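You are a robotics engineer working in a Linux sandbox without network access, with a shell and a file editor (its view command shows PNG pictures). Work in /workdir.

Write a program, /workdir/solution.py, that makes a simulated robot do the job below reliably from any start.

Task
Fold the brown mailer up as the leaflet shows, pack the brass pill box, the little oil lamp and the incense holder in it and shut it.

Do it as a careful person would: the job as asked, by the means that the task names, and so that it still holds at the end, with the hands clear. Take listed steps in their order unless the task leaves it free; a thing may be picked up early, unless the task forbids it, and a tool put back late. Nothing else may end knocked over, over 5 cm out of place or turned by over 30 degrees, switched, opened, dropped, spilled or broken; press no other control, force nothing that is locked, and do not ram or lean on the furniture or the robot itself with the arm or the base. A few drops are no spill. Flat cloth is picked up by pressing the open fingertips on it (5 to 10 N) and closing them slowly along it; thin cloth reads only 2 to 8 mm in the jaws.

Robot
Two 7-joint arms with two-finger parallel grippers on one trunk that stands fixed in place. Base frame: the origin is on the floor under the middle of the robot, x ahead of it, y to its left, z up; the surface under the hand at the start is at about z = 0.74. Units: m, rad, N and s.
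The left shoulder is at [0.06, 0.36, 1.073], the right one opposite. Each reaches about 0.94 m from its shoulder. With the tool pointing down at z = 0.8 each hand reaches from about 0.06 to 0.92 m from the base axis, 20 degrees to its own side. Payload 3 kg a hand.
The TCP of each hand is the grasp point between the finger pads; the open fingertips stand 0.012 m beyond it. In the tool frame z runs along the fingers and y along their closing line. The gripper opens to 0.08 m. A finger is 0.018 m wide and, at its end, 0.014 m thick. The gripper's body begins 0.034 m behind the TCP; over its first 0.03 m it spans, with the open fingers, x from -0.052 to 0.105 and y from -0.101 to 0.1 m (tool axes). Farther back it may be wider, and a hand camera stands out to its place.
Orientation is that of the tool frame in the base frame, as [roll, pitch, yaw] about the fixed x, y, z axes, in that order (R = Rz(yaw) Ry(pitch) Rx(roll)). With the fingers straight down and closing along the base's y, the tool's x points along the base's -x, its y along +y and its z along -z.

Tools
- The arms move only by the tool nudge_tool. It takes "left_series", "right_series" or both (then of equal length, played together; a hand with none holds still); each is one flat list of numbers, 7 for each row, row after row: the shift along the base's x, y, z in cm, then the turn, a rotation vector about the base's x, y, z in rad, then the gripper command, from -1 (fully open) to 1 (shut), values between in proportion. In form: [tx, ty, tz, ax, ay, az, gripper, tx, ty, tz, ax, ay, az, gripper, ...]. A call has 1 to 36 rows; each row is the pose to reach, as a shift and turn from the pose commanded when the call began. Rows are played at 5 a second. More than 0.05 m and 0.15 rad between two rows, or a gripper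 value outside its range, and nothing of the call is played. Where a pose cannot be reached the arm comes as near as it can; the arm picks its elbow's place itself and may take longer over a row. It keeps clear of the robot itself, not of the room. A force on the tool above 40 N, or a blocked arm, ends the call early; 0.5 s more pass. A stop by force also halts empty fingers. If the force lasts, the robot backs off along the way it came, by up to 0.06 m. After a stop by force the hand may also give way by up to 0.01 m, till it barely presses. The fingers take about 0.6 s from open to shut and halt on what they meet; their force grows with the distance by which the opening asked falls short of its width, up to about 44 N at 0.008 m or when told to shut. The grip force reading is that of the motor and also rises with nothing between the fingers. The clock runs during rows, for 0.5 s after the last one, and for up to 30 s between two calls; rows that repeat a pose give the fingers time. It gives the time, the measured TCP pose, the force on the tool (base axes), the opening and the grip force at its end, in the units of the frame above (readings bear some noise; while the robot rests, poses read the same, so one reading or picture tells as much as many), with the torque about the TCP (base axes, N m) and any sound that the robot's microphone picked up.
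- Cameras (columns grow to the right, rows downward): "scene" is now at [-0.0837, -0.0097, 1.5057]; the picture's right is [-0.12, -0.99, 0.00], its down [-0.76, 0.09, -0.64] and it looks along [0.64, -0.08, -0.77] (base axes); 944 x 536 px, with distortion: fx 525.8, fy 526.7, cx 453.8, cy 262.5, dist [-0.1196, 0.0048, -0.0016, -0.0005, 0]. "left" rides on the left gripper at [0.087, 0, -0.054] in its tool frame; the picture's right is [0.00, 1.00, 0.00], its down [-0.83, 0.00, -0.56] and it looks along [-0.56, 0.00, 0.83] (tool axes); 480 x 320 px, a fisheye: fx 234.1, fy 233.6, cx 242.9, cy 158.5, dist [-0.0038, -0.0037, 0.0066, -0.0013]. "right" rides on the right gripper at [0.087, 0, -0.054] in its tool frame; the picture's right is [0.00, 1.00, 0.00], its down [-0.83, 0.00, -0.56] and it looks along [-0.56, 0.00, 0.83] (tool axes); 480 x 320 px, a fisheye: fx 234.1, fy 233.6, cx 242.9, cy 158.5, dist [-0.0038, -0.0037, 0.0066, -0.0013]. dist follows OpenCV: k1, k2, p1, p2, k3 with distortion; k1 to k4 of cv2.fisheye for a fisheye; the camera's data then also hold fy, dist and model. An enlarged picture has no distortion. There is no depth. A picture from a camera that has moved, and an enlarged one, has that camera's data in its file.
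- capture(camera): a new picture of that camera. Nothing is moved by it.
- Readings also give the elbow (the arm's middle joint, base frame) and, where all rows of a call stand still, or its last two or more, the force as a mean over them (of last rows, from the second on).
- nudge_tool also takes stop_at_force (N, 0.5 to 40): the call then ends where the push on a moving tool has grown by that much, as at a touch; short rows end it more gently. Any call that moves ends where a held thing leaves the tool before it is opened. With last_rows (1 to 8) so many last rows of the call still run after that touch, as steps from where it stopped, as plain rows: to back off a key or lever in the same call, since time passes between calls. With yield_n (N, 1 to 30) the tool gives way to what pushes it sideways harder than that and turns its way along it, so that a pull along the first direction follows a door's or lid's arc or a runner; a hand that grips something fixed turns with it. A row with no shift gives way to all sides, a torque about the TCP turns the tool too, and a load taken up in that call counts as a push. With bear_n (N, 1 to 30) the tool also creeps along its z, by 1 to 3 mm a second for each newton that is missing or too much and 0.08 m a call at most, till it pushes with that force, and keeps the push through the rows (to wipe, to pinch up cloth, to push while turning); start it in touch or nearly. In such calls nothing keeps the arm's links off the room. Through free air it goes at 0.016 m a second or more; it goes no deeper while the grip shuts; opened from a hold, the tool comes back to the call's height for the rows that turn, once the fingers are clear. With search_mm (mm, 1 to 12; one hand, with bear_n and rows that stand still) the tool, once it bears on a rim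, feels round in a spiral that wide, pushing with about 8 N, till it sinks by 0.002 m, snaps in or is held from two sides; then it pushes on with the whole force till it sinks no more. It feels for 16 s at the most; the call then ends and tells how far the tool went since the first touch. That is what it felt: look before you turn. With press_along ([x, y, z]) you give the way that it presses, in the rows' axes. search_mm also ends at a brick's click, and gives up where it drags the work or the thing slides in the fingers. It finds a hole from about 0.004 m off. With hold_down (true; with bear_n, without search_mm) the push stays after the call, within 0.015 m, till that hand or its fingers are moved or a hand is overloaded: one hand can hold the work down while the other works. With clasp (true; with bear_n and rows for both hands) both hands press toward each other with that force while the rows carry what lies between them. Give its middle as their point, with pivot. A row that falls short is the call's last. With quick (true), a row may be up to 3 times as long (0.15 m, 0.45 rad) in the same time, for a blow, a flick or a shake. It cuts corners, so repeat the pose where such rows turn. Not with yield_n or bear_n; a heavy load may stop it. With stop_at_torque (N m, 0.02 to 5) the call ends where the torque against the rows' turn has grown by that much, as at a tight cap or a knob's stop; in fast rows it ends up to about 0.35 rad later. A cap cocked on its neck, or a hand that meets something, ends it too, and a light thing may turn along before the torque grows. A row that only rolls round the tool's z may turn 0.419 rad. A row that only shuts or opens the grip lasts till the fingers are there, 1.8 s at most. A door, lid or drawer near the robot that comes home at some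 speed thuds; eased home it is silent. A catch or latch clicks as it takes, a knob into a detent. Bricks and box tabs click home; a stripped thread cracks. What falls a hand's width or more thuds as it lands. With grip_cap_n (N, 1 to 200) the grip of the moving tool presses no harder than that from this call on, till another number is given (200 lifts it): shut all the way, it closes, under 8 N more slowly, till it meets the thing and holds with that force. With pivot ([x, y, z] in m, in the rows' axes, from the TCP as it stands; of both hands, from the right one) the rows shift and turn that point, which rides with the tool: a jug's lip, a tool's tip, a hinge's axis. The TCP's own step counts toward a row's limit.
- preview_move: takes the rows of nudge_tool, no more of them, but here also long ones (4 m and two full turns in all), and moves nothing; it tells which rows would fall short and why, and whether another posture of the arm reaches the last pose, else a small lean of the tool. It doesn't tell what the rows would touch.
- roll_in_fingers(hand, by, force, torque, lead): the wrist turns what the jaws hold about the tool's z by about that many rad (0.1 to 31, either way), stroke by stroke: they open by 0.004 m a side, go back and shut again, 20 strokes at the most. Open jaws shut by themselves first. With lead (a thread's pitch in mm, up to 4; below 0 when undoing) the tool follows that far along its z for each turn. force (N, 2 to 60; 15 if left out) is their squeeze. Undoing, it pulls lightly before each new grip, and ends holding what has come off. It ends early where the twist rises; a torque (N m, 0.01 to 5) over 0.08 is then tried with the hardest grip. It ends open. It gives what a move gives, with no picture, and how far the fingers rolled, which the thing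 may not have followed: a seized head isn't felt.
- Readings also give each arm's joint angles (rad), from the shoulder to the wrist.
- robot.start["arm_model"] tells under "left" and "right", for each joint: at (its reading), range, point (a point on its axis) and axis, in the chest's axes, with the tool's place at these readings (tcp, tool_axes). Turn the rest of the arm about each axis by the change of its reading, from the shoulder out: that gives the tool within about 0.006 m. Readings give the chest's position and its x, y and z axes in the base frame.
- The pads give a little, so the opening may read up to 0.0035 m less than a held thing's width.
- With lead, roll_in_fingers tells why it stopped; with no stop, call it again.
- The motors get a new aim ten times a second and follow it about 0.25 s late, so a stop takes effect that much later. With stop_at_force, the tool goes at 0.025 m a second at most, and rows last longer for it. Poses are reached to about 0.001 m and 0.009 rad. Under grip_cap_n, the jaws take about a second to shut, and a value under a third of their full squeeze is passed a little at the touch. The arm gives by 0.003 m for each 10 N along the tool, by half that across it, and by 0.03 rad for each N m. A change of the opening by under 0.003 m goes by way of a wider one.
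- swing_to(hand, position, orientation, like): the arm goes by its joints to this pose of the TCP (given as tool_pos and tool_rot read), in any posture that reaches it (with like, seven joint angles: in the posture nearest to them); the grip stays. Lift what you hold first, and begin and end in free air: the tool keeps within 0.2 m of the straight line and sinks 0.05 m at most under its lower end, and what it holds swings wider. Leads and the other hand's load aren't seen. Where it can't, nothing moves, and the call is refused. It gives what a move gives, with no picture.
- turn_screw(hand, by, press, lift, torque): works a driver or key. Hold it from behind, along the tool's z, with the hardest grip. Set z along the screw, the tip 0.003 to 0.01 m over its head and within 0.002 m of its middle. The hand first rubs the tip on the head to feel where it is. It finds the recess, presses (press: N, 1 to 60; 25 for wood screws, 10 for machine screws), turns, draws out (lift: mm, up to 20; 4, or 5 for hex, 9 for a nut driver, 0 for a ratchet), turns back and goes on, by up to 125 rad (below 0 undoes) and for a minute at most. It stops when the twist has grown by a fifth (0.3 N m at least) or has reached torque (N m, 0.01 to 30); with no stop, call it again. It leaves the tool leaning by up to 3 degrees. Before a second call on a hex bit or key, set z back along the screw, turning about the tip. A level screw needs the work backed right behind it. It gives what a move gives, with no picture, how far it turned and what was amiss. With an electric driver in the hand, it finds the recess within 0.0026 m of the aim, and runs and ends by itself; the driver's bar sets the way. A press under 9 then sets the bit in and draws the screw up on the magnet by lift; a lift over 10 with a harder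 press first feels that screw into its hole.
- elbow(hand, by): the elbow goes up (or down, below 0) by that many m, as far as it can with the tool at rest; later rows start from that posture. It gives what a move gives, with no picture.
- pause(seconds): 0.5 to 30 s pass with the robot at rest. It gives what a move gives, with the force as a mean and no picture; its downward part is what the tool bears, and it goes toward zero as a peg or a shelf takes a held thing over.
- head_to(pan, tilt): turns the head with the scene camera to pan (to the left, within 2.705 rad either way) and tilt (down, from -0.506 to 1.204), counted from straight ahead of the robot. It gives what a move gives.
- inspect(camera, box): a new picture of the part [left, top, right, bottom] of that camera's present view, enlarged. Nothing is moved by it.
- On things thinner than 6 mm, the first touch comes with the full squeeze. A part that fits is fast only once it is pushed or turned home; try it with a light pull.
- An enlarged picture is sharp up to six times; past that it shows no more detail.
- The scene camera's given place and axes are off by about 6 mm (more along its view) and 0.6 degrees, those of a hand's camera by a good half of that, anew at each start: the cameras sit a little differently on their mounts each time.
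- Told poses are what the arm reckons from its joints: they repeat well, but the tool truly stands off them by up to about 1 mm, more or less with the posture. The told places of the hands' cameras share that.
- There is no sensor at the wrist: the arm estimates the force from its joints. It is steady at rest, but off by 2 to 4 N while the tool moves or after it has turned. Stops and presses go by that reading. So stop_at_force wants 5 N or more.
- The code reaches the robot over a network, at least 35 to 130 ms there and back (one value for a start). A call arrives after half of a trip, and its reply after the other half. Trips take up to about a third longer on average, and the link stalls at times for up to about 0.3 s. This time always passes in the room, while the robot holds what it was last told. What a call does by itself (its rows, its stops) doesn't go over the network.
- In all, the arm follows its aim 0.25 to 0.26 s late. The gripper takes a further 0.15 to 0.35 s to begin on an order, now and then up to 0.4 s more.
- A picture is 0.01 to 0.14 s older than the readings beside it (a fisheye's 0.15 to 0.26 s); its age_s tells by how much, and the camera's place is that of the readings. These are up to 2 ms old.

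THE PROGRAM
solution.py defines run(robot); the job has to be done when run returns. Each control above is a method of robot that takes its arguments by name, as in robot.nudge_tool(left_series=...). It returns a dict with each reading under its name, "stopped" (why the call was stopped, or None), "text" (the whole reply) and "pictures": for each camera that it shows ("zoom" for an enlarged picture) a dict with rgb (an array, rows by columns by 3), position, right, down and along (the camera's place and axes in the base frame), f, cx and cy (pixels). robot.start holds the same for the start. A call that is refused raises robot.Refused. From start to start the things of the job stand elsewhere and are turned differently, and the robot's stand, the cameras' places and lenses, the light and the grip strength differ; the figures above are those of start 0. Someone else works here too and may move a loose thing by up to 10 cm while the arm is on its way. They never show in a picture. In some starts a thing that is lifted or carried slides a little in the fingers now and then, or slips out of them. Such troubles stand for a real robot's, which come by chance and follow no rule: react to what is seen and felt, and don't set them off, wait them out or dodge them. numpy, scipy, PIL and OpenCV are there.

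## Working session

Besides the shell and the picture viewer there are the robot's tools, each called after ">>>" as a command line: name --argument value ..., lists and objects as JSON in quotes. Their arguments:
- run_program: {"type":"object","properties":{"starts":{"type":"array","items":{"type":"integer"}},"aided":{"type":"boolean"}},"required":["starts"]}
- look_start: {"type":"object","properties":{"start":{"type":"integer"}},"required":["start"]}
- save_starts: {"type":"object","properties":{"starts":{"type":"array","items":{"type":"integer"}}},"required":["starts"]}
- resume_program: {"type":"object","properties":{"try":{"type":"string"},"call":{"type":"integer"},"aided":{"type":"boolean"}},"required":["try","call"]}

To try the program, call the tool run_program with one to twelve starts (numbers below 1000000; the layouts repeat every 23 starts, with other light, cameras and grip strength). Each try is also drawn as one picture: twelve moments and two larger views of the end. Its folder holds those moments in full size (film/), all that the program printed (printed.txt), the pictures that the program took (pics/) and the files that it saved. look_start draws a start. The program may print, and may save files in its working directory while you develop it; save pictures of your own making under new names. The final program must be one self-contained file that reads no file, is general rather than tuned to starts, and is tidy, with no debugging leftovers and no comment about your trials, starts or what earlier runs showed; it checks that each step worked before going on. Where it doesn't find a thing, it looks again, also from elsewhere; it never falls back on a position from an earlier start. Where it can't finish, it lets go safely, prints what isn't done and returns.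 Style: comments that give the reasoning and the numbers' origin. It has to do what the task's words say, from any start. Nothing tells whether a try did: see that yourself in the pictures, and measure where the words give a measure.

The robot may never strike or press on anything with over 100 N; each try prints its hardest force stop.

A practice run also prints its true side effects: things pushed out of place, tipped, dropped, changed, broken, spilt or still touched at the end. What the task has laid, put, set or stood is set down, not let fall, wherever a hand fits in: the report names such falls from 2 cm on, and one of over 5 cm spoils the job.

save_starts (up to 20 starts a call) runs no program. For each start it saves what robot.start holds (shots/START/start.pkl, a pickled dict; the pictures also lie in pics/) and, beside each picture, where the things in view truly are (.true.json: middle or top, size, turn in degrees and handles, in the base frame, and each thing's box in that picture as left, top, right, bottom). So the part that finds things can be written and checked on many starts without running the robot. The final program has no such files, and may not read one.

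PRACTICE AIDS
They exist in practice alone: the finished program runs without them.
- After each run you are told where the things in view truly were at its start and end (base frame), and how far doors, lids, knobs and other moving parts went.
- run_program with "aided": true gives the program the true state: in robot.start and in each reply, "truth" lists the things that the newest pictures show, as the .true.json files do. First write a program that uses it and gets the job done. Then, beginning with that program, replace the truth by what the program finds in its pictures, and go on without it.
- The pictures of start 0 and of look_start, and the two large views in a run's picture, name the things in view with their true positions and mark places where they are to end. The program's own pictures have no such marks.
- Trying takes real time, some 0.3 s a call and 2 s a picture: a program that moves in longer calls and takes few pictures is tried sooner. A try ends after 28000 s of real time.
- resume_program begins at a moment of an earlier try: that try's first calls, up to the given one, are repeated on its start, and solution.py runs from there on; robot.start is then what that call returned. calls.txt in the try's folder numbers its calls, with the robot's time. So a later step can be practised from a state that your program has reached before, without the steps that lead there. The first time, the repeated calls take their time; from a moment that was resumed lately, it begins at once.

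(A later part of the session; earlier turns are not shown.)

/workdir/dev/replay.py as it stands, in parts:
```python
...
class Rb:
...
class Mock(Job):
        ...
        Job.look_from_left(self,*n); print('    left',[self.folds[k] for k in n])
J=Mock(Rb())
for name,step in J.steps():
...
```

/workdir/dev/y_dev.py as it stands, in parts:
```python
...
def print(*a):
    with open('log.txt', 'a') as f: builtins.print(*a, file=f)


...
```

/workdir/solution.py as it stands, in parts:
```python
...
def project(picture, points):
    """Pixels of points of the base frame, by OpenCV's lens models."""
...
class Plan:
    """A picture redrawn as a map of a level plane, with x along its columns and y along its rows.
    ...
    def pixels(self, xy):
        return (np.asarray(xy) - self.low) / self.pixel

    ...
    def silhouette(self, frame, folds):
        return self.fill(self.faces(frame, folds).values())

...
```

```bash
cd /workdir && sed -n 420,850p solution.py
```

```text
        if np.count_nonzero(bulge) >= 4 and circle.x[2] > 0.0205:      # the lamp's radius is 22 mm, the holder's 19
            spout = bulge @ (rim - xy)
            return LAMP, self.lifted(xy, 0.021), np.degrees(np.arctan2(spout[1], spout[0]))
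        return HOLDER, self.lifted(xy, 0.009), None


CLEAR = 0.13           # height of a hand that passes over the walls
OVERHANG = 0.025       # the front wall is lifted by the part of it that juts over the table's edge
SETTING = [STAY] * 36  # a crease takes its set in some 7 s; it then keeps three fifths of its fold


class Bench(Arms):
    """Knows where the mailer is and how it is folded; moves the hands in its frame."""

    def __init__(self, robot):
        super().__init__(robot)
        self.box = Frame(0.6, 0, 0)      # till the first look, the middle of the area that is searched
        self.folds = {}                  # panel: degrees by which it is folded
        self.camera_error = Frame()      # shift and turn that make the scene camera agree with the arms
        self.camera_rise = None          # by how much the scene camera is higher than it is said to be
        self.picture = self.plan = self.ground = self.table_top = None
        self.clutter = np.False_         # where the leaflet or another large thing hides the table
        self.held_at = None              # the frame in which a hand has left the mailer, if one has
        self.empty = []                  # places where a close look has found no thing
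        self.hold = None                 # how a thing is held: (height of the fingertips on it, lean)

    def go(self, paths, **options):
        """Move along {side: way points} in the mailer's frame."""
        box = self.box
        self.play({side: [(None if p is None else box.to_base(p), None if R is None else box.axes @ R, w)
                          for p, R, w in path] for side, path in paths.items()}, **options)

    def at(self, side):
        """Commanded TCP in the mailer's frame."""
        return self.box.from_base(self.goal[side][0])

    def over(self, side, p, R, width, height=CLEAR):
        """Way points that lift a hand, take it over p and turn it there."""
        here = self.at(side)
        return [(np.array([*here[:2], max(here[2], height)]), None, None), (np.array([*p[:2], height]), R, width)]

    def stand_back(self, *sides):
        """Take the hands out of the scene camera's view of the table."""
        self.pressing -= set(sides)
        places = {side: np.array([0.42, side * 0.52, TABLE + 0.2]) for side in sides}
        with suppress(Stopped):
            self.go({side: self.over(side, self.box.from_base(p), self.box.axes.T @ aim(side, 180), OPEN, 0.2)
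                     for side, p in places.items()}, step=0.045)
        # Over many moves an arm winds its first or fifth joint up, and its elbow drifts into the picture.
        for side, p in places.items():
            name = HAND[side] + "_joint angles"
            if np.abs(self.reading[name])[[0, 4]].max() > 1.2 or np.linalg.norm(self.position(side) - p) > 0.02:
                with suppress(self.robot.Refused):
                    self.reading = self.robot.swing_to(hand=HAND[side], position=p.tolist(), orientation=[np.pi, 0, np.pi],
                                                       like=self.robot.start[name])
                    self.resync(side, OPEN)

    def withdraw(self):
        """After a mishap: let go and draw both hands back along their fingers."""
        self.pressing.clear()
        self.held_at = None
        for side in HAND:
            self.resync(side, min(OPEN, self.width(side) + 0.025))
        with suppress(Stopped):
            self.play({side: [STAY] * 5 for side in HAND}, grip_cap_n=200)
        for side in HAND:
            with suppress(Stopped):
                self.play({side: [(self.position(side) - 0.07 * self.axes(side)[:, 2], None, None)]}, step=0.015)

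    def draw_plan(self):
        """Map the table from the last scene picture, with the camera's place corrected."""
        picture = dict(self.picture)
        picture["position"] = self.camera_error.to_base(picture["position"] + ((self.camera_rise or 0) - TABLE) * UP)
        for axis in ("right", "down", "along"):
            picture[axis] = self.camera_error.axes @ picture[axis]
        self.plan = Plan(picture, (0.2, -0.85), (1.25, 0.85), 0.002)
        self.table_top = self.plan.table_top()
        self.ground = self.plan.fill([self.table_top])

    def view_hand(self, side, centre, reach, pixel, height=0.0):
        picture = self.robot.capture(camera=HAND[side])["pictures"][HAND[side]]
        return Plan(picture, centre[:2] - reach, centre[:2] + reach, pixel, height)

    def match(self, free):
        """The best of a few fits to the scene picture: (frame, folds, share of the rim that is seen).
        A right fit shows 0.6 to 1 of its rim, a wrong one less than half."""
        plan, ground, fits = self.plan, self.ground & ~self.clutter, []
        for search, anew in ((False, free), (False, ()), (True, free)):
            box = plan.search(ground, self.box, self.folds, range(-60, 61, 4), 0.35) if search else self.box
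            fits.append(plan.fit(box, plan.best_folds(ground, box, self.folds, anew), free))
            if fits[-1][2] > 0.7:
                break
        return max(fits, key=lambda fit: fit[2])

    def look(self, *free):
        """Find the mailer anew in the scene picture, and measure the folds of the panels named."""
        self.stand_back(LEFT, RIGHT)
        for pan in (0.0, 0.3, -0.3):
            if not np.allclose(self.reading["head pan, tilt"], (pan, 0.86), atol=0.01):
                self.reading = self.robot.head_to(pan=pan, tilt=0.86)
            self.picture = self.robot.capture(camera="scene")["pictures"]["scene"]
            self.draw_plan()
            if self.camera_rise is None:
                self.gauge_camera()
            box, folds, share = self.match(free)
            if share > 0.5:
                break
        else:
            raise Failed("the mailer is not to be seen in the shape that it should have")
        self.box, self.folds = box, folds
        if not folds:                    # the leaflet's drawings look like card, and the raised lid is seen against them
            self.clutter = self.plan.clutter(self.ground, self.plan.silhouette(box, folds))
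        held, self.held_at = self.held_at, None
        if held and box.near(held, 0.008, 2):           # a pinched wall is free only along itself
            self.calibrate(Frame(held.x, box.y, held.yaw))

    def look_from_left(self, *names):
        """Measure folds that the scene camera sees only against other card."""
        R = aim(LEFT, 90, out=30)
        p = np.array([0.03, 0.25, 0.28]) - R @ HAND_CAMERA
        self.go({LEFT: self.over(LEFT, p + [-0.05, 0.1, 0], R, OPEN, p[2]) + [(p, R, OPEN), STAY, STAY]})
        plan = self.view_hand(LEFT, self.box.origin, 0.45, 0.002)
        box = plan.fit(self.box, self.folds)[0]         # takes up this camera's own error
        self.folds = plan.best_folds(plan.fill([self.table_top]), box, self.folds, names)

    def gauge_camera(self):
        """The size at which the flat blank appears tells how high the scene camera really is."""
        _, folds, share = self.plan.fit(self.match(())[0], {}, ["size"])
        if share > 0.5:
            self.camera_rise = -(self.plan.camera[2] - TABLE) * folds["size"] / (100 + folds["size"])
            self.draw_plan()

    def calibrate(self, known):
        """The mailer, just seen, is known to lie at this frame: correct the scene camera by that."""
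        error = self.camera_error
        self.camera_error = Frame(*known.to_base(self.box.from_base(error.origin))[:2], error.yaw + known.yaw - self.box.yaw)
        self.box = known
        self.draw_plan()

    def press(self, side, u, v, R, width, depth):
        """Hold the card down with the fingertips; the arm's give turns depth into some 3 N per mm."""
        p = standing(R, width, u, v, CARD)
        self.go({side: self.over(side, p, R, width) + [(p + 0.004 * UP, R, width), STAY]})
        self.go({side: [(p - depth * UP, R, width), STAY]}, step=0.002)
        self.pressing.add(side)

    def let_go(self, side):
        self.pressing.discard(side)
        self.go({side: [(self.at(side) + 0.02 * UP, None, None)]}, step=0.01)


# thing: (its width, height of the fingertips on it, their height in the box, its place (u, v) there).
# The hand's body rests on the side walls when the fingertips are 0.02 m up, so the things are
# held high; only the holder has no flanks but those of its base. The places leave the flap and
# the wings free, and keep the back of the hand off the upright lid.
THINGS = {HOLDER: (0.040, 0.004, 0.021, (-0.019, 0.0)),
          LAMP: (0.042, 0.013, 0.023, (0.0, -0.043)),
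          PILL_BOX: (0.045, 0.012, 0.023, (0.0, 0.043))}
REACH = 0.77           # of an upright hand on the table, from under its shoulder
BESIDE = 0.22          # nearer to the box's middle, an upright hand's body would meet the wall
WRIST = 0.22           # from the fingertips to the middle of the wrist


def from_shoulder(side, xy):
    return xy - np.array([0.06, side * 0.36])


def beyond_reach(side, xy):
    return np.linalg.norm(from_shoulder(side, xy), axis=-1) - REACH


class Handling(Bench):
    """Finds, moves and packs the brass things."""

    def loose_things(self):
        """Where things lie on the table in the last scene picture."""
        plan = self.plan
        places = plan.things(plan.distance(~self.ground) > 0.008, plan.silhouette(self.box, self.folds))
        return [p for p in places if sum(np.linalg.norm(p - q) < 0.03 for q in self.empty) < 2]

    def other_things(self, xy):
        return [p for p in self.loose_things() if np.linalg.norm(p - xy) > 0.035]

    def examine(self, side, xy):
        """Look at the thing near xy with the hand camera: (which it is, its middle, its spout's
        heading), or None. Two views with the wrist turned show the camera's own error, as that
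        turns with the wrist; and they differ by more if the thing has just been moved."""
        for _ in range(4):
            views, turns = [], [turn("z", side * angle)[:2, :2] for angle in (30, -30)]
            arm = from_shoulder(side, xy)
            station = self.box.from_base([*(xy - arm * max(0, 1 - REACH / np.linalg.norm(arm))), 0])
            for angle in (30, -30):
                self.go({side: self.over(side, station, self.box.axes.T @ aim(side, 180 + angle), OPEN) + [STAY] * 2})
                plan = self.view_hand(side, xy, 0.14, 0.001, 0.015)
                ground = plan.distance(~plan.fill([self.table_top])) > 0.005
                near = plan.things(ground, plan.distance(plan.silhouette(self.box, self.folds)) < 0.008)
                view = near and plan.identify(min(near, key=lambda p: np.linalg.norm(p - xy)))
                if not view:
                    return None
                views.append(view)
                if np.linalg.norm(view[1] - xy) > 0.03:
                    break
            else:
                error = np.linalg.solve(turns[0] - turns[1], views[0][1] - views[1][1])
                if views[0][0] == view[0] and np.linalg.norm(error) < 0.009:
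                    return view[0], view[1] - turns[1] @ error, view[2]
            xy = view[1]
        return None

    def pick_up(self, side, thing, xy, spout, to):
        """Grip the examined thing and lift it for the way to the given place. Returns how high."""
        width, height = THINGS[thing][:2]
        # Leaning reaches farther; at 22 degrees the hand camera would touch the table.
        lean = np.clip(np.degrees(beyond_reach(side, xy) / WRIST) + 2, 0, 20)
        height = max(height, 0.003 + FINGER_WIDTH / 2 * np.radians(lean))
        if spout is not None:
            # The jaws take the rim beside the spout; it stays clear of them up to 45 degrees off.
            heading = np.clip((spout - self.box.yaw + 90) % 180 - 90, -55, 55)
        else:
            others = self.other_things(xy)

            def room(angle):
                jaw = 0.042 * turn("z", self.box.yaw + angle)[:2, 1]
                return min([0.05] + [np.linalg.norm(xy + s * jaw - p) for s in (1, -1) for p in others])
            heading = -self.box.yaw if lean else max((0, 30, -30, 60, -60, -side * 90), key=room)
        R, opening = turn("z", heading) @ aim(side, 180, back=-lean), width + 0.025
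        p = self.box.from_base([*xy, TABLE + height]) - TIP * R[:, 2]
        self.go({side: [(p + 0.07 * UP, R, opening), (p + 0.028 * UP, R, opening), STAY]})
        self.go({side: [(p, R, opening)]}, step=0.007, stop_at_force=10)
        self.go({side: [STAY, (p, R, SHUT)] + [STAY] * 6}, grip_cap_n=25)
        if abs(self.width(side) - width) > 0.006:
            raise Stopped("the fingers missed the " + thing)
        self.hold = height, lean
        lift = self.headroom(xy, to)
        self.go({side: [(p + 0.008 * UP, R, SHUT), STAY, (p + lift * UP, R, SHUT)]}, step=0.004)
        return lift

    def carry(self, side, places, **options):
        """Take the held thing through these (u, v, height of its foot), turning the wrist straight."""
        height, lean = self.hold
        R = aim(side, 180, back=-lean)
        self.go({side: [(np.array([u, v, z + height]) - TIP * R[:, 2], R, SHUT) for u, v, z in places]}, **options)

    def release(self, side, opening, lift):
        self.go({side: [STAY, (None, None, opening)] + [STAY] * 3}, grip_cap_n=200)
        self.go({side: [(self.at(side) + lift * UP, None, None)]}, step=0.02)

    def headroom(self, xy, to):
        """Things are carried just over the table, unless the way leads over another one."""
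        way = np.linspace(xy, to, 30)
        crossed = any(np.linalg.norm(way - p, axis=1).min() < 0.085 for p in self.other_things(xy))
        return 0.03 if crossed else 0.008

    def work_area(self, target):
        """Where no thing may lie: on the blank's way to the target, and where hands pass low,
        which is up to 0.15 m beside the side panels and 0.17 m beside the wings."""
        plan, box = self.plan, self.box
        u, v, _ = np.moveaxis(target.from_base(np.dstack([plan.grid, np.zeros(plan.grid.shape[:2])])), -1, 0)
        swept = plan.fill([box.to_base([(*p, 0) for p in rectangle(-0.09, 0.09, -0.185, 0.185)])[:, :2]])
        for t in np.linspace(0, 1, 8):
            swept |= plan.silhouette(box.toward(target, t), self.folds)
        return (plan.distance(swept) < 0.055) | (abs(v) < np.where(u < 0.06, 0.385, 0.31))

    def parking_place(self, side, xy, area):
        """The free place nearest to xy, well off the table's edges, the leaflet and other things."""
        plan = self.plan
        free = ((plan.distance(area) > 0.02) & (plan.distance(~self.ground) > 0.06) & (beyond_reach(side, plan.grid) < -0.05)
                & (plan.distance(self.clutter) > 0.1) & (side * plan.grid[..., 1] > 0))
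        for p in self.other_things(xy):
            free &= np.linalg.norm(plan.grid - p, axis=-1) > 0.1
        if not free.any():
            raise Failed("there is no free place to put a thing aside")
        return plan.grid[free][np.linalg.norm(plan.grid[free] - xy, axis=1).argmin()]

    def put_aside(self, area, side, thing, xy, spout):
        """Set the thing down outside of the area and within easy reach. Returns where."""
        place = self.parking_place(side, xy, area)
        u, v, _ = self.box.from_base([*place, 0])
        lift = self.pick_up(side, thing, xy, spout, place)
        self.carry(side, [(u, v, lift)], step=0.025)
        self.carry(side, [(u, v, 0.001)], step=0.006)
        self.release(side, THINGS[thing][0] + 0.025, 0.05)
        return place

    def handle(self, xy, destination):
        """Pick up the thing near xy and hand it to destination(side, thing, its place). If it is
        gone or slips, the hand withdraws; the next look shows where it is."""
        side = LEFT if xy[1] > 0 else RIGHT
        try:
            found = self.examine(side, xy)
            if found:
                destination(side, *found)
            else:
                self.empty.append(xy)
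        except Stopped as why:
            print("trying again:", why)
            with suppress(Stopped):
                self.release(side, self.width(side) + 0.007, 0.06)

    def make_room(self, target):
        """Put aside the things that lie where the folding needs room."""
        parked = []                      # the hands know these places better than the scene camera sees them
        for _ in range(10):
            area = self.work_area(target)
            in_the_way = [p for p in self.loose_things() if self.plan.sample(area, p[None])[0] > 0.5
                          and all(np.linalg.norm(p - place) > 0.035 for place in parked)]
            if not in_the_way:
                return
            outermost = max(in_the_way, key=lambda p: abs(p[1]))
            self.handle(outermost, lambda *found: parked.append(self.put_aside(area, *found)))
            self.look()
        raise Failed("a thing is still in the way")

    def hidden_things(self):
        """Search the table from above with the hand cameras, which also see behind the mailer."""
        places = []
        for side in HAND:
            self.go({side: self.over(side, [0.1, side * 0.3], aim(side, 150), OPEN, 0.3) + [STAY] * 2})
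            plan = self.view_hand(side, self.box.to_base([0.2, side * 0.3, 0]), 0.45, 0.002)
            places += plan.things(plan.distance(~plan.fill([self.table_top])) > 0.008, plan.silhouette(self.box, self.folds))
            self.stand_back(side)
        return places

    def draw_clear(self, xy):
        """Beside a wall there is no room for the hand's body. A hand that leans outward, with its
        body along the wall, comes in from the side and slides the thing away."""
        side = LEFT if xy[1] > self.box.y else RIGHT
        R = aim(side, 90, out=18)
        p = self.box.from_base([*xy, TABLE + 0.006]) - TIP * R[:, 2]
        outside = p + [0, side * 0.05, 0]
        with suppress(Stopped):          # the next look shows how far it has come
            self.go({side: self.over(side, outside, R, OPEN) + [(outside + 0.03 * UP, R, OPEN)]})
            self.go({side: [(outside, R, OPEN), (p, R, OPEN), (p, R, SHUT)] + [STAY] * 6}, step=0.01, grip_cap_n=15)
            if self.width(side) < 0.01:
                self.empty.append(xy)
            self.go({side: [(np.array([p[0], side * (BESIDE + 0.05), p[2]]), R, SHUT)]}, step=0.01)
        with suppress(Stopped):
            self.release(side, OPEN, 0.06)

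    def pack(self):
        """The holder goes in first, since the fingers that bring the others pass over its base."""
        known = []                       # (thing, where it was examined)
        packed = {}                      # thing: True once it is set down inside, False if it slipped near the box

        def put_in(side, thing, xy, spout):
            packed.pop(thing, None)
            if beyond_reach(side, xy) > -0.008:      # near the robot a leaning wrist would wind up
                return self.put_aside(self.work_area(self.box), side, thing, xy, spout)
            known.append((thing, xy))
            if thing != HOLDER and not packed.get(HOLDER) and len(known) < 7:     # but it doesn't wait for ever
                return
            width, height, lowest, (u, v) = THINGS[thing]
            beside = (-0.01, side * 0.29)
            lift = self.pick_up(side, thing, xy, spout, self.box.to_base([*beside, 0])[:2])
            # A thing may slip, so it stays low until it has to pass over the wall.
            self.carry(side, [(*beside, lift), (-0.01, side * 0.22, 0.02), (-0.01, side * 0.17, 0.035)], step=0.025)
            packed[thing] = False
            self.carry(side, [(-0.01, side * 0.145, 0.078), (-0.01, v, 0.078), (u, v, 0.04)], step=0.025)
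            self.carry(side, [(u, v, lowest - height)], step=0.008)
            packed[thing] = abs(self.width(side) - width) < 0.008
            self.release(side, self.width(side) + 0.007, 0.07)
            self.go({side: [(np.array([-0.025, way, CLEAR]), None, None) for way in (v, side * 0.28)]})
        for _ in range(16):
            if not all(packed.values()):             # what slipped has fallen into the box only if it is nowhere else
                self.empty.clear()
            loose = self.loose_things() or (sum(packed.values()) < len(THINGS) and self.hidden_things())
            if not loose:
                break
            by_wall = [p for p in loose if abs(self.box.from_base([*p, 0])[1]) < BESIDE]
            later = [xy for thing, xy in known if thing != HOLDER and not packed.get(HOLDER)]
            first = [p for p in loose if all(np.linalg.norm(p - xy) > 0.03 for xy in later)]
            if by_wall:
                self.draw_clear(by_wall[0])
            else:
                self.handle(min(first or loose, key=lambda p: (p[1] > 0, abs(p[1]))), put_in)
            self.look("lid")
        if loose or len(packed) < len(THINGS):
            raise Failed("not all things are found and packed")


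class Folding(Handling):
    """The moves that fold the mailer. Creases spring back to three fifths of their largest fold,
    so each is folded well beyond where it is to stay."""

    def work_place(self):
        """Where the blank is folded: before the robot, square to the table's edge and jutting over it."""
        x, slope = self.plan.front_edge()
        return Frame(x + HALF_DEPTH + WALL - OVERHANG, 0, -np.degrees(slope))

    def slide_to(self, target):
        """Slide the flat blank to the target frame. A shut hand in each of two opposite corners
        between an ear and a side panel holds it in every direction without any friction."""
        axes = {side: aim(side, 180) for side in HAND}

        def corner(side, gap, z, ear_gap=None):
            sign = -1 if side == front else 1
            return np.array([sign * (HALF_DEPTH + FINGER_WIDTH / 2 + gap),
                             side * (EAR_EDGE + FINGER_THICK + (ear_gap or gap) - 0.001), TIP + z])
        front = RIGHT if self.box.yaw > 0 else LEFT     # this front corner is well on the table
        for _ in range(3):                              # the blank may have been moved while the hands came
            self.go({s: self.over(s, corner(s, 0.018, 0), axes[s], SHUT) + [STAY] * 2 for s in HAND})
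            plan, expected = self.view_hand(front, self.box.to_base([0.08, 0, 0]), 0.36, 0.002), self.box
            found = plan.search(plan.fill([self.table_top]), self.box, {}, range(-20, 21, 4), 0.12)
            self.box = plan.fit(found, {})[0]
            if self.box.near(expected, 0.03, 4):
                break
        # Fingertips that scrape along the table trip the force stop, so they glide at half the card's height.
        z = 0.0017
        self.go({s: [(corner(s, 0.018, 0.05), axes[s], None), (corner(s, 0.018, 0.006), None, None), STAY] for s in HAND})
        self.go({s: [(corner(s, 0.018, z), None, None), STAY] for s in HAND}, step=0.002)
        # They close in on the ears first, or they would catch on a step in the side panel's edge.
        gaps = ((0.018, 0.003), (0, 0.003), (0, 0))
        self.go({s: [(corner(s, gap, z, ear_gap), None, None) for gap, ear_gap in gaps] + [STAY] for s in HAND}, step=0.005)
        if (self.force(LEFT) - self.force(RIGHT)) @ self.box.axes[:, 1] > 22:      # seated, each feels 6 N at most
            raise Stopped("the fingers are not seated in the blank's corners")
        start = self.box
        # The last turn is pushed by way of the side panels, whose long lever leaves the least play.
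        beyond = Frame(target.x, target.y, target.yaw + front * 3)
        frames = [start.toward(beyond, t) for t in np.linspace(0.1, 1, 10)] + [beyond.toward(target, 0.5), target]
        self.go({s: [(start.from_base(frame.to_base(corner(s, 0, z))), turn("z", frame.yaw - start.yaw) @ axes[s], None)
                     for frame in frames] + [STAY] for s in HAND}, step=0.01)
        self.box = target
        self.go({s: [(corner(s, 0.005, 0.004), None, None), (corner(s, 0.005, 0.03), None, None)] for s in HAND}, step=0.01)

    def line_up(self):
        """The hands place the blank more exactly than the scene camera sees, so the camera is
        corrected by it, till the blank is seen where it was put and where it belongs."""
        for _ in range(7):
            self.make_room(self.work_place())
            target = self.work_place()
            try:
```

```bash
cd /workdir && python -c "
import cv2,numpy as np
d='runs/068_start106/pics/'
a=[cv2.resize(cv2.imread(d+n+'.png'),(708,402)) for n in ('038_scene','054_scene','056_scene','058_scene')]
b=[cv2.resize(cv2.imread(d+n+'.png'),(708,402)) for n in ('040_left','043_left')]
cv2.imwrite('/tmp/v.png',np.vstack([np.hstack(a[:2]),np.hstack(a[2:]),np.hstack(b)]))"
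```

```text
(no output)
```

View /tmp/v.png

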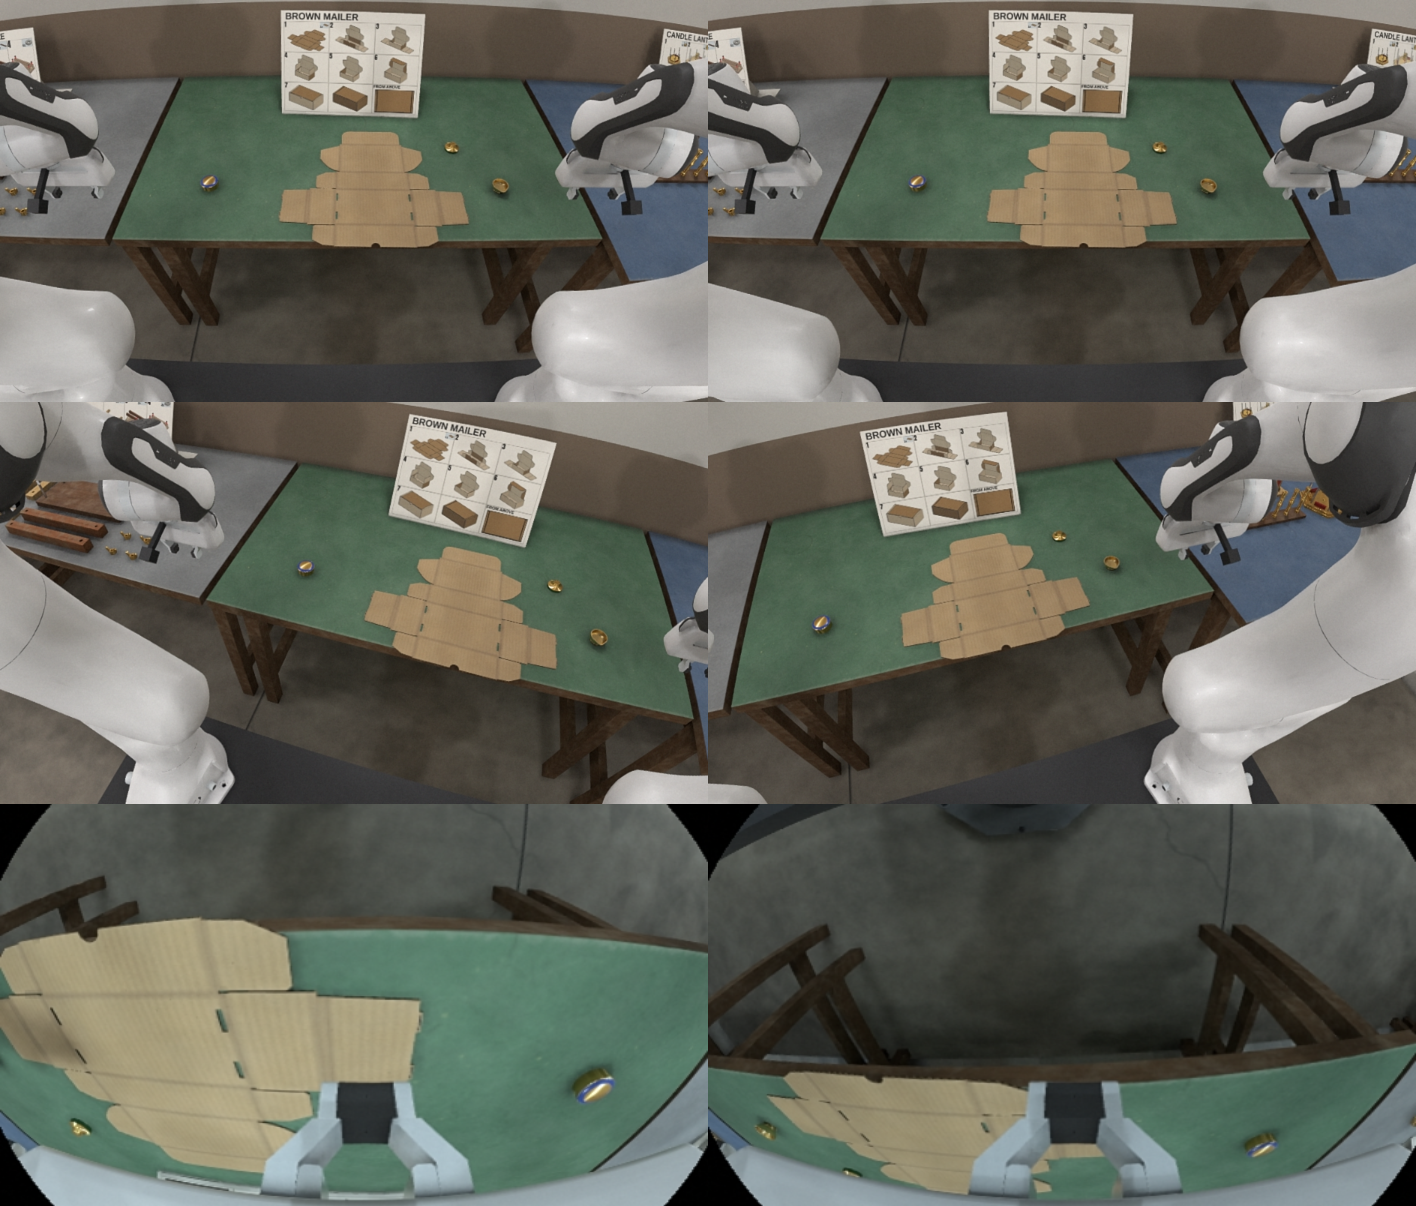

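```bash
cd /workdir && sed -n 850,875p solution.py; cat > /tmp/r106.py <<'E'
import sys
sys.argv=['x','runs/068_start106']+sys.argv[1:]
src=open('dev/replay.py').read()
src=src.replace("J=Mock(Rb())","""
_s=Plan.search; _f=Plan.fit
def S(self,*a):
    r=_s(self,*a); print('   search',J.robot.last,'%.3f %.3f %.1f'%(r.x,r.y,r.yaw)); return r
def F(self,*a):
    r=_f(self,*a); print('   fit',J.robot.last,'%.3f %.3f %.1f share %.2f'%(r[0].x,r[0].y,r[0].yaw,r[2]))
    if 'left' in J.robot.last:
        im=np.dstack([self.brown*255,self.table*120,self.silhouette(r[0],{})*150]).astype(np.uint8)
        cv2.polylines(im,[np.round(self.pixels(J.table_top)).astype(np.int32)],True,(255,255,255))
        cv2.imwrite('/tmp/p_'+J.robot.last,cv2.resize(im,None,fx=2,fy=2))
    return r
Plan.search=S; Plan.fit=F
J=Mock(Rb())""")
exec(src)
E
python /tmp/r106.py; python -c "
import cv2,numpy as np
cv2.imwrite('/tmp/v.png',np.hstack([cv2.imread('/tmp/p_%s_left.png'%n)[:718,:718] for n in ('040','043')]))"; cat runs/068_start106/pics/040_left.json; echo; cat runs/068_start106/pics/043_left.json
```

```text
            try:
                self.slide_to(target)
            except Stopped as why:
                print("trying again:", why)
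                self.withdraw()
                self.look()
                continue
            self.look()
            agreed = self.box.near(target, 0.004, 1.5)
            if self.box.near(target, 0.035, 3):
                self.calibrate(target)
            if agreed and self.box.near(self.work_place(), 0.004, 1.5):
                return self.make_room(target)
        raise Failed("the blank does not lie at the table's edge")

    def fold_front_wall(self):
        """The wall's edge overhangs the table. The right hand comes up under it, leaning so that
        the edge rests on the fingers' slope, and carries it over while the left holds the floor."""
        R, width = aim(RIGHT, 180, back=-35), 0.06      # the open fingers span the thumb notch

        def pusher(angle):
            along = np.array([-np.cos(np.radians(angle)), 0, np.sin(np.radians(angle))])
            outward = np.array([-along[2], 0, along[0]])
            edge = np.array([-HALF_DEPTH, 0, CARD / 2]) + WALL * along + CARD / 2 * outward
            # Up to 55 degrees the edge lies 12 mm up the fingers; then their tips push the wall's face.
            inward = R[:, 2] if angle < 55 else -along
== lining up the blank
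   fit 003_scene.png 0.610 -0.000 -1.2 share 0.13
   fit 003_scene.png 0.610 -0.000 -1.2 share 0.13
   search 003_scene.png 0.544 -0.084 0.0
   fit 003_scene.png 0.545 -0.082 -1.0 share 0.83
003_scene.png 0.5447 -0.0821 -1.0 share 0.83
   fit 003_scene.png 0.545 -0.082 -1.0 share 0.80
   fit 003_scene.png 0.612 -0.001 -1.2 share 0.13
   fit 003_scene.png 0.612 -0.001 -1.2 share 0.13
   search 003_scene.png 0.546 -0.084 0.0
   fit 003_scene.png 0.548 -0.082 -1.0 share 0.82
003_scene.png 0.5479 -0.0824 -1.0 share 0.82
   fit 021_scene.png 0.548 -0.082 -1.0 share 0.81
021_scene.png 0.5479 -0.0824 -1.0 share 0.81
   fit 038_scene.png 0.548 -0.082 -1.0 share 0.82
038_scene.png 0.5480 -0.0824 -1.0 share 0.82
   search 040_left.png 0.428 -0.122 11.0
   fit 040_left.png 0.379 -0.086 -3.7 share 0.11
   search 043_left.png 0.261 -0.062 -19.7
   fit 043_left.png 0.105 -0.151 -8.1 share 0.02
END AssertionError(('left', 'runs/068_start106/pics/054_scene.png'))
camera error 0.0 0.0 0.0 0.003455467151212887
walls [[0.1189, -0.0571], [0.092, -0.2452]]
{"position": [0.3798, 0.0983, 0.9238], "right": [0.0126, 0.9999, 0.0038], "down": [0.8272, -0.0125, 0.5617], "along": [0.5617, -0.004, -0.8273], "f": 234.1, "cx": 242.9, "cy": 158.5, "fy": 233.6, "dist": [-0.0038, -0.0037, 0.0066, -0.0013], "model": "fisheye", "age_s": 0.213}
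{"position": [0.2195, 0.1031, 0.9238], "right": [0.0666, 0.9977, 0.0046], "down": [0.8233, -0.0575, 0.5646], "along": [0.5636, -0.0339, -0.8253], "f": 234.1, "cx": 242.9, "cy": 158.5, "fy": 233.6, "dist": [-0.0038, -0.0037, 0.0066, -0.0013], "model": "fisheye", "age_s": 0.209}
```

View /tmp/v.png

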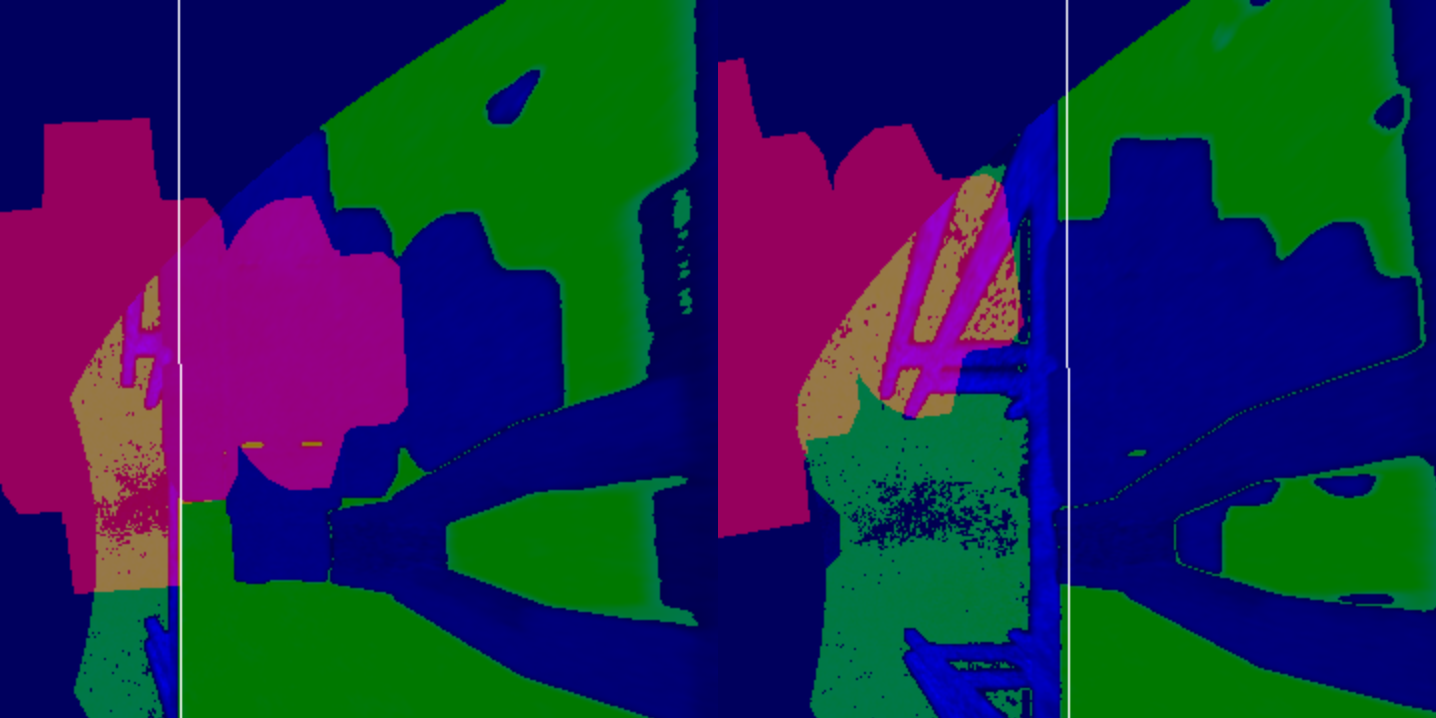

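```bash
cd /workdir && ls shots | wc -l && ls runs | grep -E '^06[0-8]' | wc -l && cat > /tmp/col.py <<'E'
import glob,json,cv2,numpy as np,sys
exec(open('/workdir/solution.py').read())
def load(f):
    d=json.load(open(f[:-4]+'.json')); d['rgb']=cv2.imread(f)[...,::-1].copy()
    for k in ('position','right','down','along'): d[k]=np.array(d[k])
    return d
rows=[]
for r in sorted(glob.glob('runs/06[0168]_start*')):
    for cam in ('scene','left','right'):
        fs=[f for f in sorted(glob.glob(r+'/pics/*_%s.png'%cam)) if '/000_' not in f]
        if not fs: continue
        p=load(fs[0])
        P=Plan(p,(0.45,-0.5),(0.95,0.5),0.003)
        pix=project(p,np.dstack([P.grid,np.full(P.grid.shape[:2],P.z)]))
        rgb=cv2.remap(p['rgb'].astype(np.float32),pix,None,cv2.INTER_LINEAR)
        R,G,B=np.moveaxis(rgb,-1,0); T=R+G+B+20
        tab=((G-R)/T>0.06)&(G>B); card=((R-B)/T>0.06)&(G>70)&((G-R)/T<0.01)
        if card.sum()<50: continue
        t=np.median(rgb[tab],0); c=np.median(rgb[card],0)
        lead=np.minimum(G-R,G-B)/T
        rows.append((np.median(P.brown[card]),r[5:],cam,t,c,np.median(lead[tab]),np.median(lead[card])))
rows.sort(key=lambda x:x[0])
for x in rows[:22]+rows[-5:]: print('%.2f %s %s table'%x[:3],x[3].round(),(x[3]/x[3][1]).round(2),'card',x[4].round(),(x[4]/x[4][1]).round(2),'%.3f %.3f'%x[5:], ((x[4]/x[4][1])/(x[3]/x[3][1])).round(2))
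A=np.array([x[3]/x[3][1] for x in rows]); C=np.array([x[4]/x[4][1] for x in rows])
print(len(rows),'table',np.median(A,0),A.std(0),A.min(0),A.max(0)); print('card',np.median(C,0),C.std(0)); print('ratio',np.median(C/A,0),(C/A).std(0),(C/A).min(0),(C/A).max(0))
E
python /tmp/col.py
```

```text
23
41
0.52 068_start106 left table [ 71. 102.  86.] [0.7  1.   0.85] card [148. 139. 110.] [1.06 1.   0.79] 0.057 -0.021 [1.52 1.   0.93]
0.68 068_start93 right table [71. 97. 79.] [0.73 1.   0.81] card [145. 131. 101.] [1.1  1.   0.77] 0.068 -0.034 [1.52 1.   0.95]
0.72 066_start91 left table [ 75. 100.  83.] [0.75 1.   0.83] card [164. 143. 111.] [1.14 1.   0.77] 0.062 -0.047 [1.52 1.   0.94]
0.73 061_start75 left table [ 79. 107.  87.] [0.74 1.   0.81] card [164. 147. 111.] [1.12 1.   0.76] 0.068 -0.041 [1.52 1.   0.93]
0.74 061_start70 right table [ 87. 117.  95.] [0.74 1.   0.81] card [176. 157. 121.] [1.12 1.   0.77] 0.071 -0.040 [1.5  1.   0.95]
0.74 061_start70 left table [76. 97. 77.] [0.78 1.   0.79] card [137. 125. 101.] [1.1  1.   0.81] 0.074 -0.038 [1.4  1.   1.03]
0.78 068_start90 left table [65. 87. 70.] [0.74 1.   0.8 ] card [144. 127.  95.] [1.13 1.   0.75] 0.072 -0.044 [1.53 1.   0.94]
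0.78 061_start75 scene table [73. 99. 79.] [0.73 1.   0.8 ] card [148. 131.  98.] [1.13 1.   0.75] 0.074 -0.043 [1.54 1.   0.94]
0.80 068_start93 left table [70. 88. 67.] [0.8  1.   0.76] card [136. 119.  92.] [1.14 1.   0.77] 0.072 -0.049 [1.43 1.   1.01]
0.80 066_start91 scene table [60. 82. 65.] [0.73 1.   0.79] card [127. 113.  83.] [1.13 1.   0.74] 0.077 -0.043 [1.55 1.   0.94]
0.81 066_start77 left table [70. 93. 74.] [0.75 1.   0.79] card [152. 134. 101.] [1.13 1.   0.75] 0.075 -0.046 [1.51 1.   0.95]
0.82 060_start57 left table [ 90. 118.  94.] [0.76 1.   0.8 ] card [180. 157. 118.] [1.15 1.   0.76] 0.073 -0.049 [1.5  1.   0.95]
0.82 061_start72 right table [ 87. 115.  92.] [0.76 1.   0.8 ] card [175. 151. 114.] [1.16 1.   0.75] 0.071 -0.052 [1.53 1.   0.94]
0.83 061_start85 left table [ 86. 111.  90.] [0.77 1.   0.8 ] card [185. 159. 121.] [1.16 1.   0.76] 0.072 -0.052 [1.51 1.   0.94]
0.83 061_start73 scene table [ 76. 100.  80.] [0.76 1.   0.8 ] card [162. 140. 106.] [1.16 1.   0.76] 0.072 -0.052 [1.53 1.   0.95]
0.84 060_start51 scene table [ 78. 103.  82.] [0.76 1.   0.8 ] card [163. 140. 105.] [1.16 1.   0.75] 0.073 -0.054 [1.52 1.   0.94]
0.85 061_start83 left table [ 82. 107.  85.] [0.77 1.   0.79] card [176. 153. 115.] [1.15 1.   0.75] 0.076 -0.051 [1.5  1.   0.95]
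0.85 066_start91 right table [ 91. 118.  93.] [0.77 1.   0.79] card [184. 159. 118.] [1.15 1.   0.74] 0.076 -0.052 [1.49 1.   0.94]
0.85 066_start89 left table [ 89. 114.  92.] [0.78 1.   0.81] card [180. 153. 117.] [1.17 1.   0.76] 0.070 -0.057 [1.5  1.   0.95]
0.85 060_start63 scene table [67. 88. 70.] [0.76 1.   0.79] card [148. 127.  95.] [1.16 1.   0.75] 0.074 -0.053 [1.53 1.   0.94]
0.85 061_start72 scene table [69. 93. 73.] [0.74 1.   0.78] card [141. 123.  90.] [1.15 1.   0.73] 0.079 -0.049 [1.55 1.   0.94]
0.86 068_start80 right table [68. 89. 71.] [0.76 1.   0.8 ] card [151. 129.  97.] [1.17 1.   0.75] 0.073 -0.055 [1.54 1.   0.95]
0.97 060_start60 scene table [68. 85. 63.] [0.8  1.   0.74] card [140. 114.  79.] [1.23 1.   0.69] 0.072 -0.075 [1.54 1.   0.94]
0.98 060_start53 right table [ 80. 101.  76.] [0.79 1.   0.76] card [160. 131.  93.] [1.22 1.   0.71] 0.075 -0.073 [1.54 1.   0.94]
1.00 060_start63 right table [ 80. 102.  78.] [0.78 1.   0.77] card [119.  93.  61.] [1.28 1.   0.66] 0.079 -0.087 [1.64 1.   0.86]
1.00 068_start86 right table [ 82. 106.  83.] [0.77 1.   0.78] card [117.  93.  62.] [1.26 1.   0.67] 0.079 -0.080 [1.63 1.   0.86]
1.00 068_start92 right table [ 85. 109.  85.] [0.78 1.   0.78] card [129. 103.  68.] [1.25 1.   0.66] 0.078 -0.074 [1.61 1.   0.84]
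106 table [0.7769383 1.        0.7816193] [0.0211971  0.         0.01717431] [0.6993942  1.         0.72301376] [0.82895774 1.         0.84646153]
card [1.1827707  1.         0.73457956] [0.03575561 0.         0.03248   ]
ratio [1.5235927  1.         0.94143146] [0.03160928 0.         0.03891936] [1.4022726 1.        0.6776127] [1.6609823 1.        1.0283946]
```

```bash
cd /workdir && cat dev/sub.py; cat dev/final.sh; grep -n "Shares of the brightness" -B4 -A9 dev/b_sight.py; grep -n "found = plan.search" -B4 -A5 dev/*.py | grep -v final_ | head -30
```

```text
def sub(f,a,b,n=1):
    s=open(f).read(); assert s.count(a)>=1,(f,a); assert n!=1 or s.count(a)==1,(f,a,s.count(a)); open(f,'w').write(s.replace(a,b))
def between(f,a,b,new):
    s=open(f).read(); i=s.index(a); j=s.index(b,i) if b else len(s); open(f,'w').write(s[:i]+new+s[j:])
#!/bin/bash
cd /workdir/dev; python - <<'P'
import re
s=''.join(open(f).read() for f in 'a_core.py b_sight.py c_job.py d_things.py e_fold.py f_flow.py z_final.py'.split())
s=re.sub(r'; self\.(log|seen|examined)\(.*\)\n','\n',s)
s=re.sub(r'(?m)^ *self\.(log|seen|examined)\(.*\)\n','',s)
assert not re.search(r'self\.(log|seen|examined)\b|truth|open\(',s)
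open('/workdir/solution.py','w').write(s)
P
python -m py_compile /workdir/solution.py; python -m pyflakes /workdir/solution.py 2>/dev/null; wc /workdir/solution.py; awk 'length>130' /workdir/solution.py | wc -l
78-        self.grid = np.stack(np.meshgrid(*(np.arange(a, b, pixel) for a, b in zip(low, high))), -1)
79-        pixels = project(picture, np.dstack([self.grid, np.full(self.grid.shape[:2], self.z)]))
80-        rgb = cv2.GaussianBlur(picture["rgb"].astype(np.float32), (0, 0), 0.6)
81-        red, green, blue = np.moveaxis(cv2.remap(rgb, pixels, None, cv2.INTER_LINEAR), -1, 0)
82:        # Shares of the brightness do not change in shadow. Green leads by about 0.08 on the table,
83-        # by 0 on the white arms and by -0.07 on card and brass; a colour cast shifts all alike.
84-        total = red + green + blue + 20
85-        lead = np.minimum(green - red, green - blue) / total
86-        level = np.median(lead[lead > 0.035]) if (lead > 0.035).any() else 0.08
87-        self.brown = np.clip(np.maximum((level - lead) / 0.15, (total - 600) / 100), 0, 1).astype(np.float32)   # glare too
88-        self.table, self.red = self.brown < 0.3, red
89-        self.blue = (blue - np.maximum(red, green)) / total > 0.06
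90-
91-    def pixels(self, xy):
dev/e_fold.py-21-        front = RIGHT if self.box.yaw > 0 else LEFT     # this front corner is well on the table
dev/e_fold.py-22-        for _ in range(3):                              # the blank may have been moved while the hands came
dev/e_fold.py-23-            self.go({s: self.over(s, corner(s, 0.018, 0), axes[s], SHUT) + [STAY] * 2 for s in HAND})
dev/e_fold.py-24-            plan, expected = self.view_hand(front, self.box.to_base([0.08, 0, 0]), 0.36, 0.002), self.box
dev/e_fold.py:25:            found = plan.search(plan.fill([self.table_top]), self.box, {}, range(-20, 21, 4), 0.12)
dev/e_fold.py-26-            self.box = plan.fit(found, {})[0]
dev/e_fold.py-27-            self.seen(self.box, {}, (), 0)
dev/e_fold.py-28-            if self.box.near(expected, 0.03, 4):
dev/e_fold.py-29-                break
dev/e_fold.py-30-        # Fingertips that scrape along the table trip the force stop, so they glide at half the card's height.
--
--
--
```

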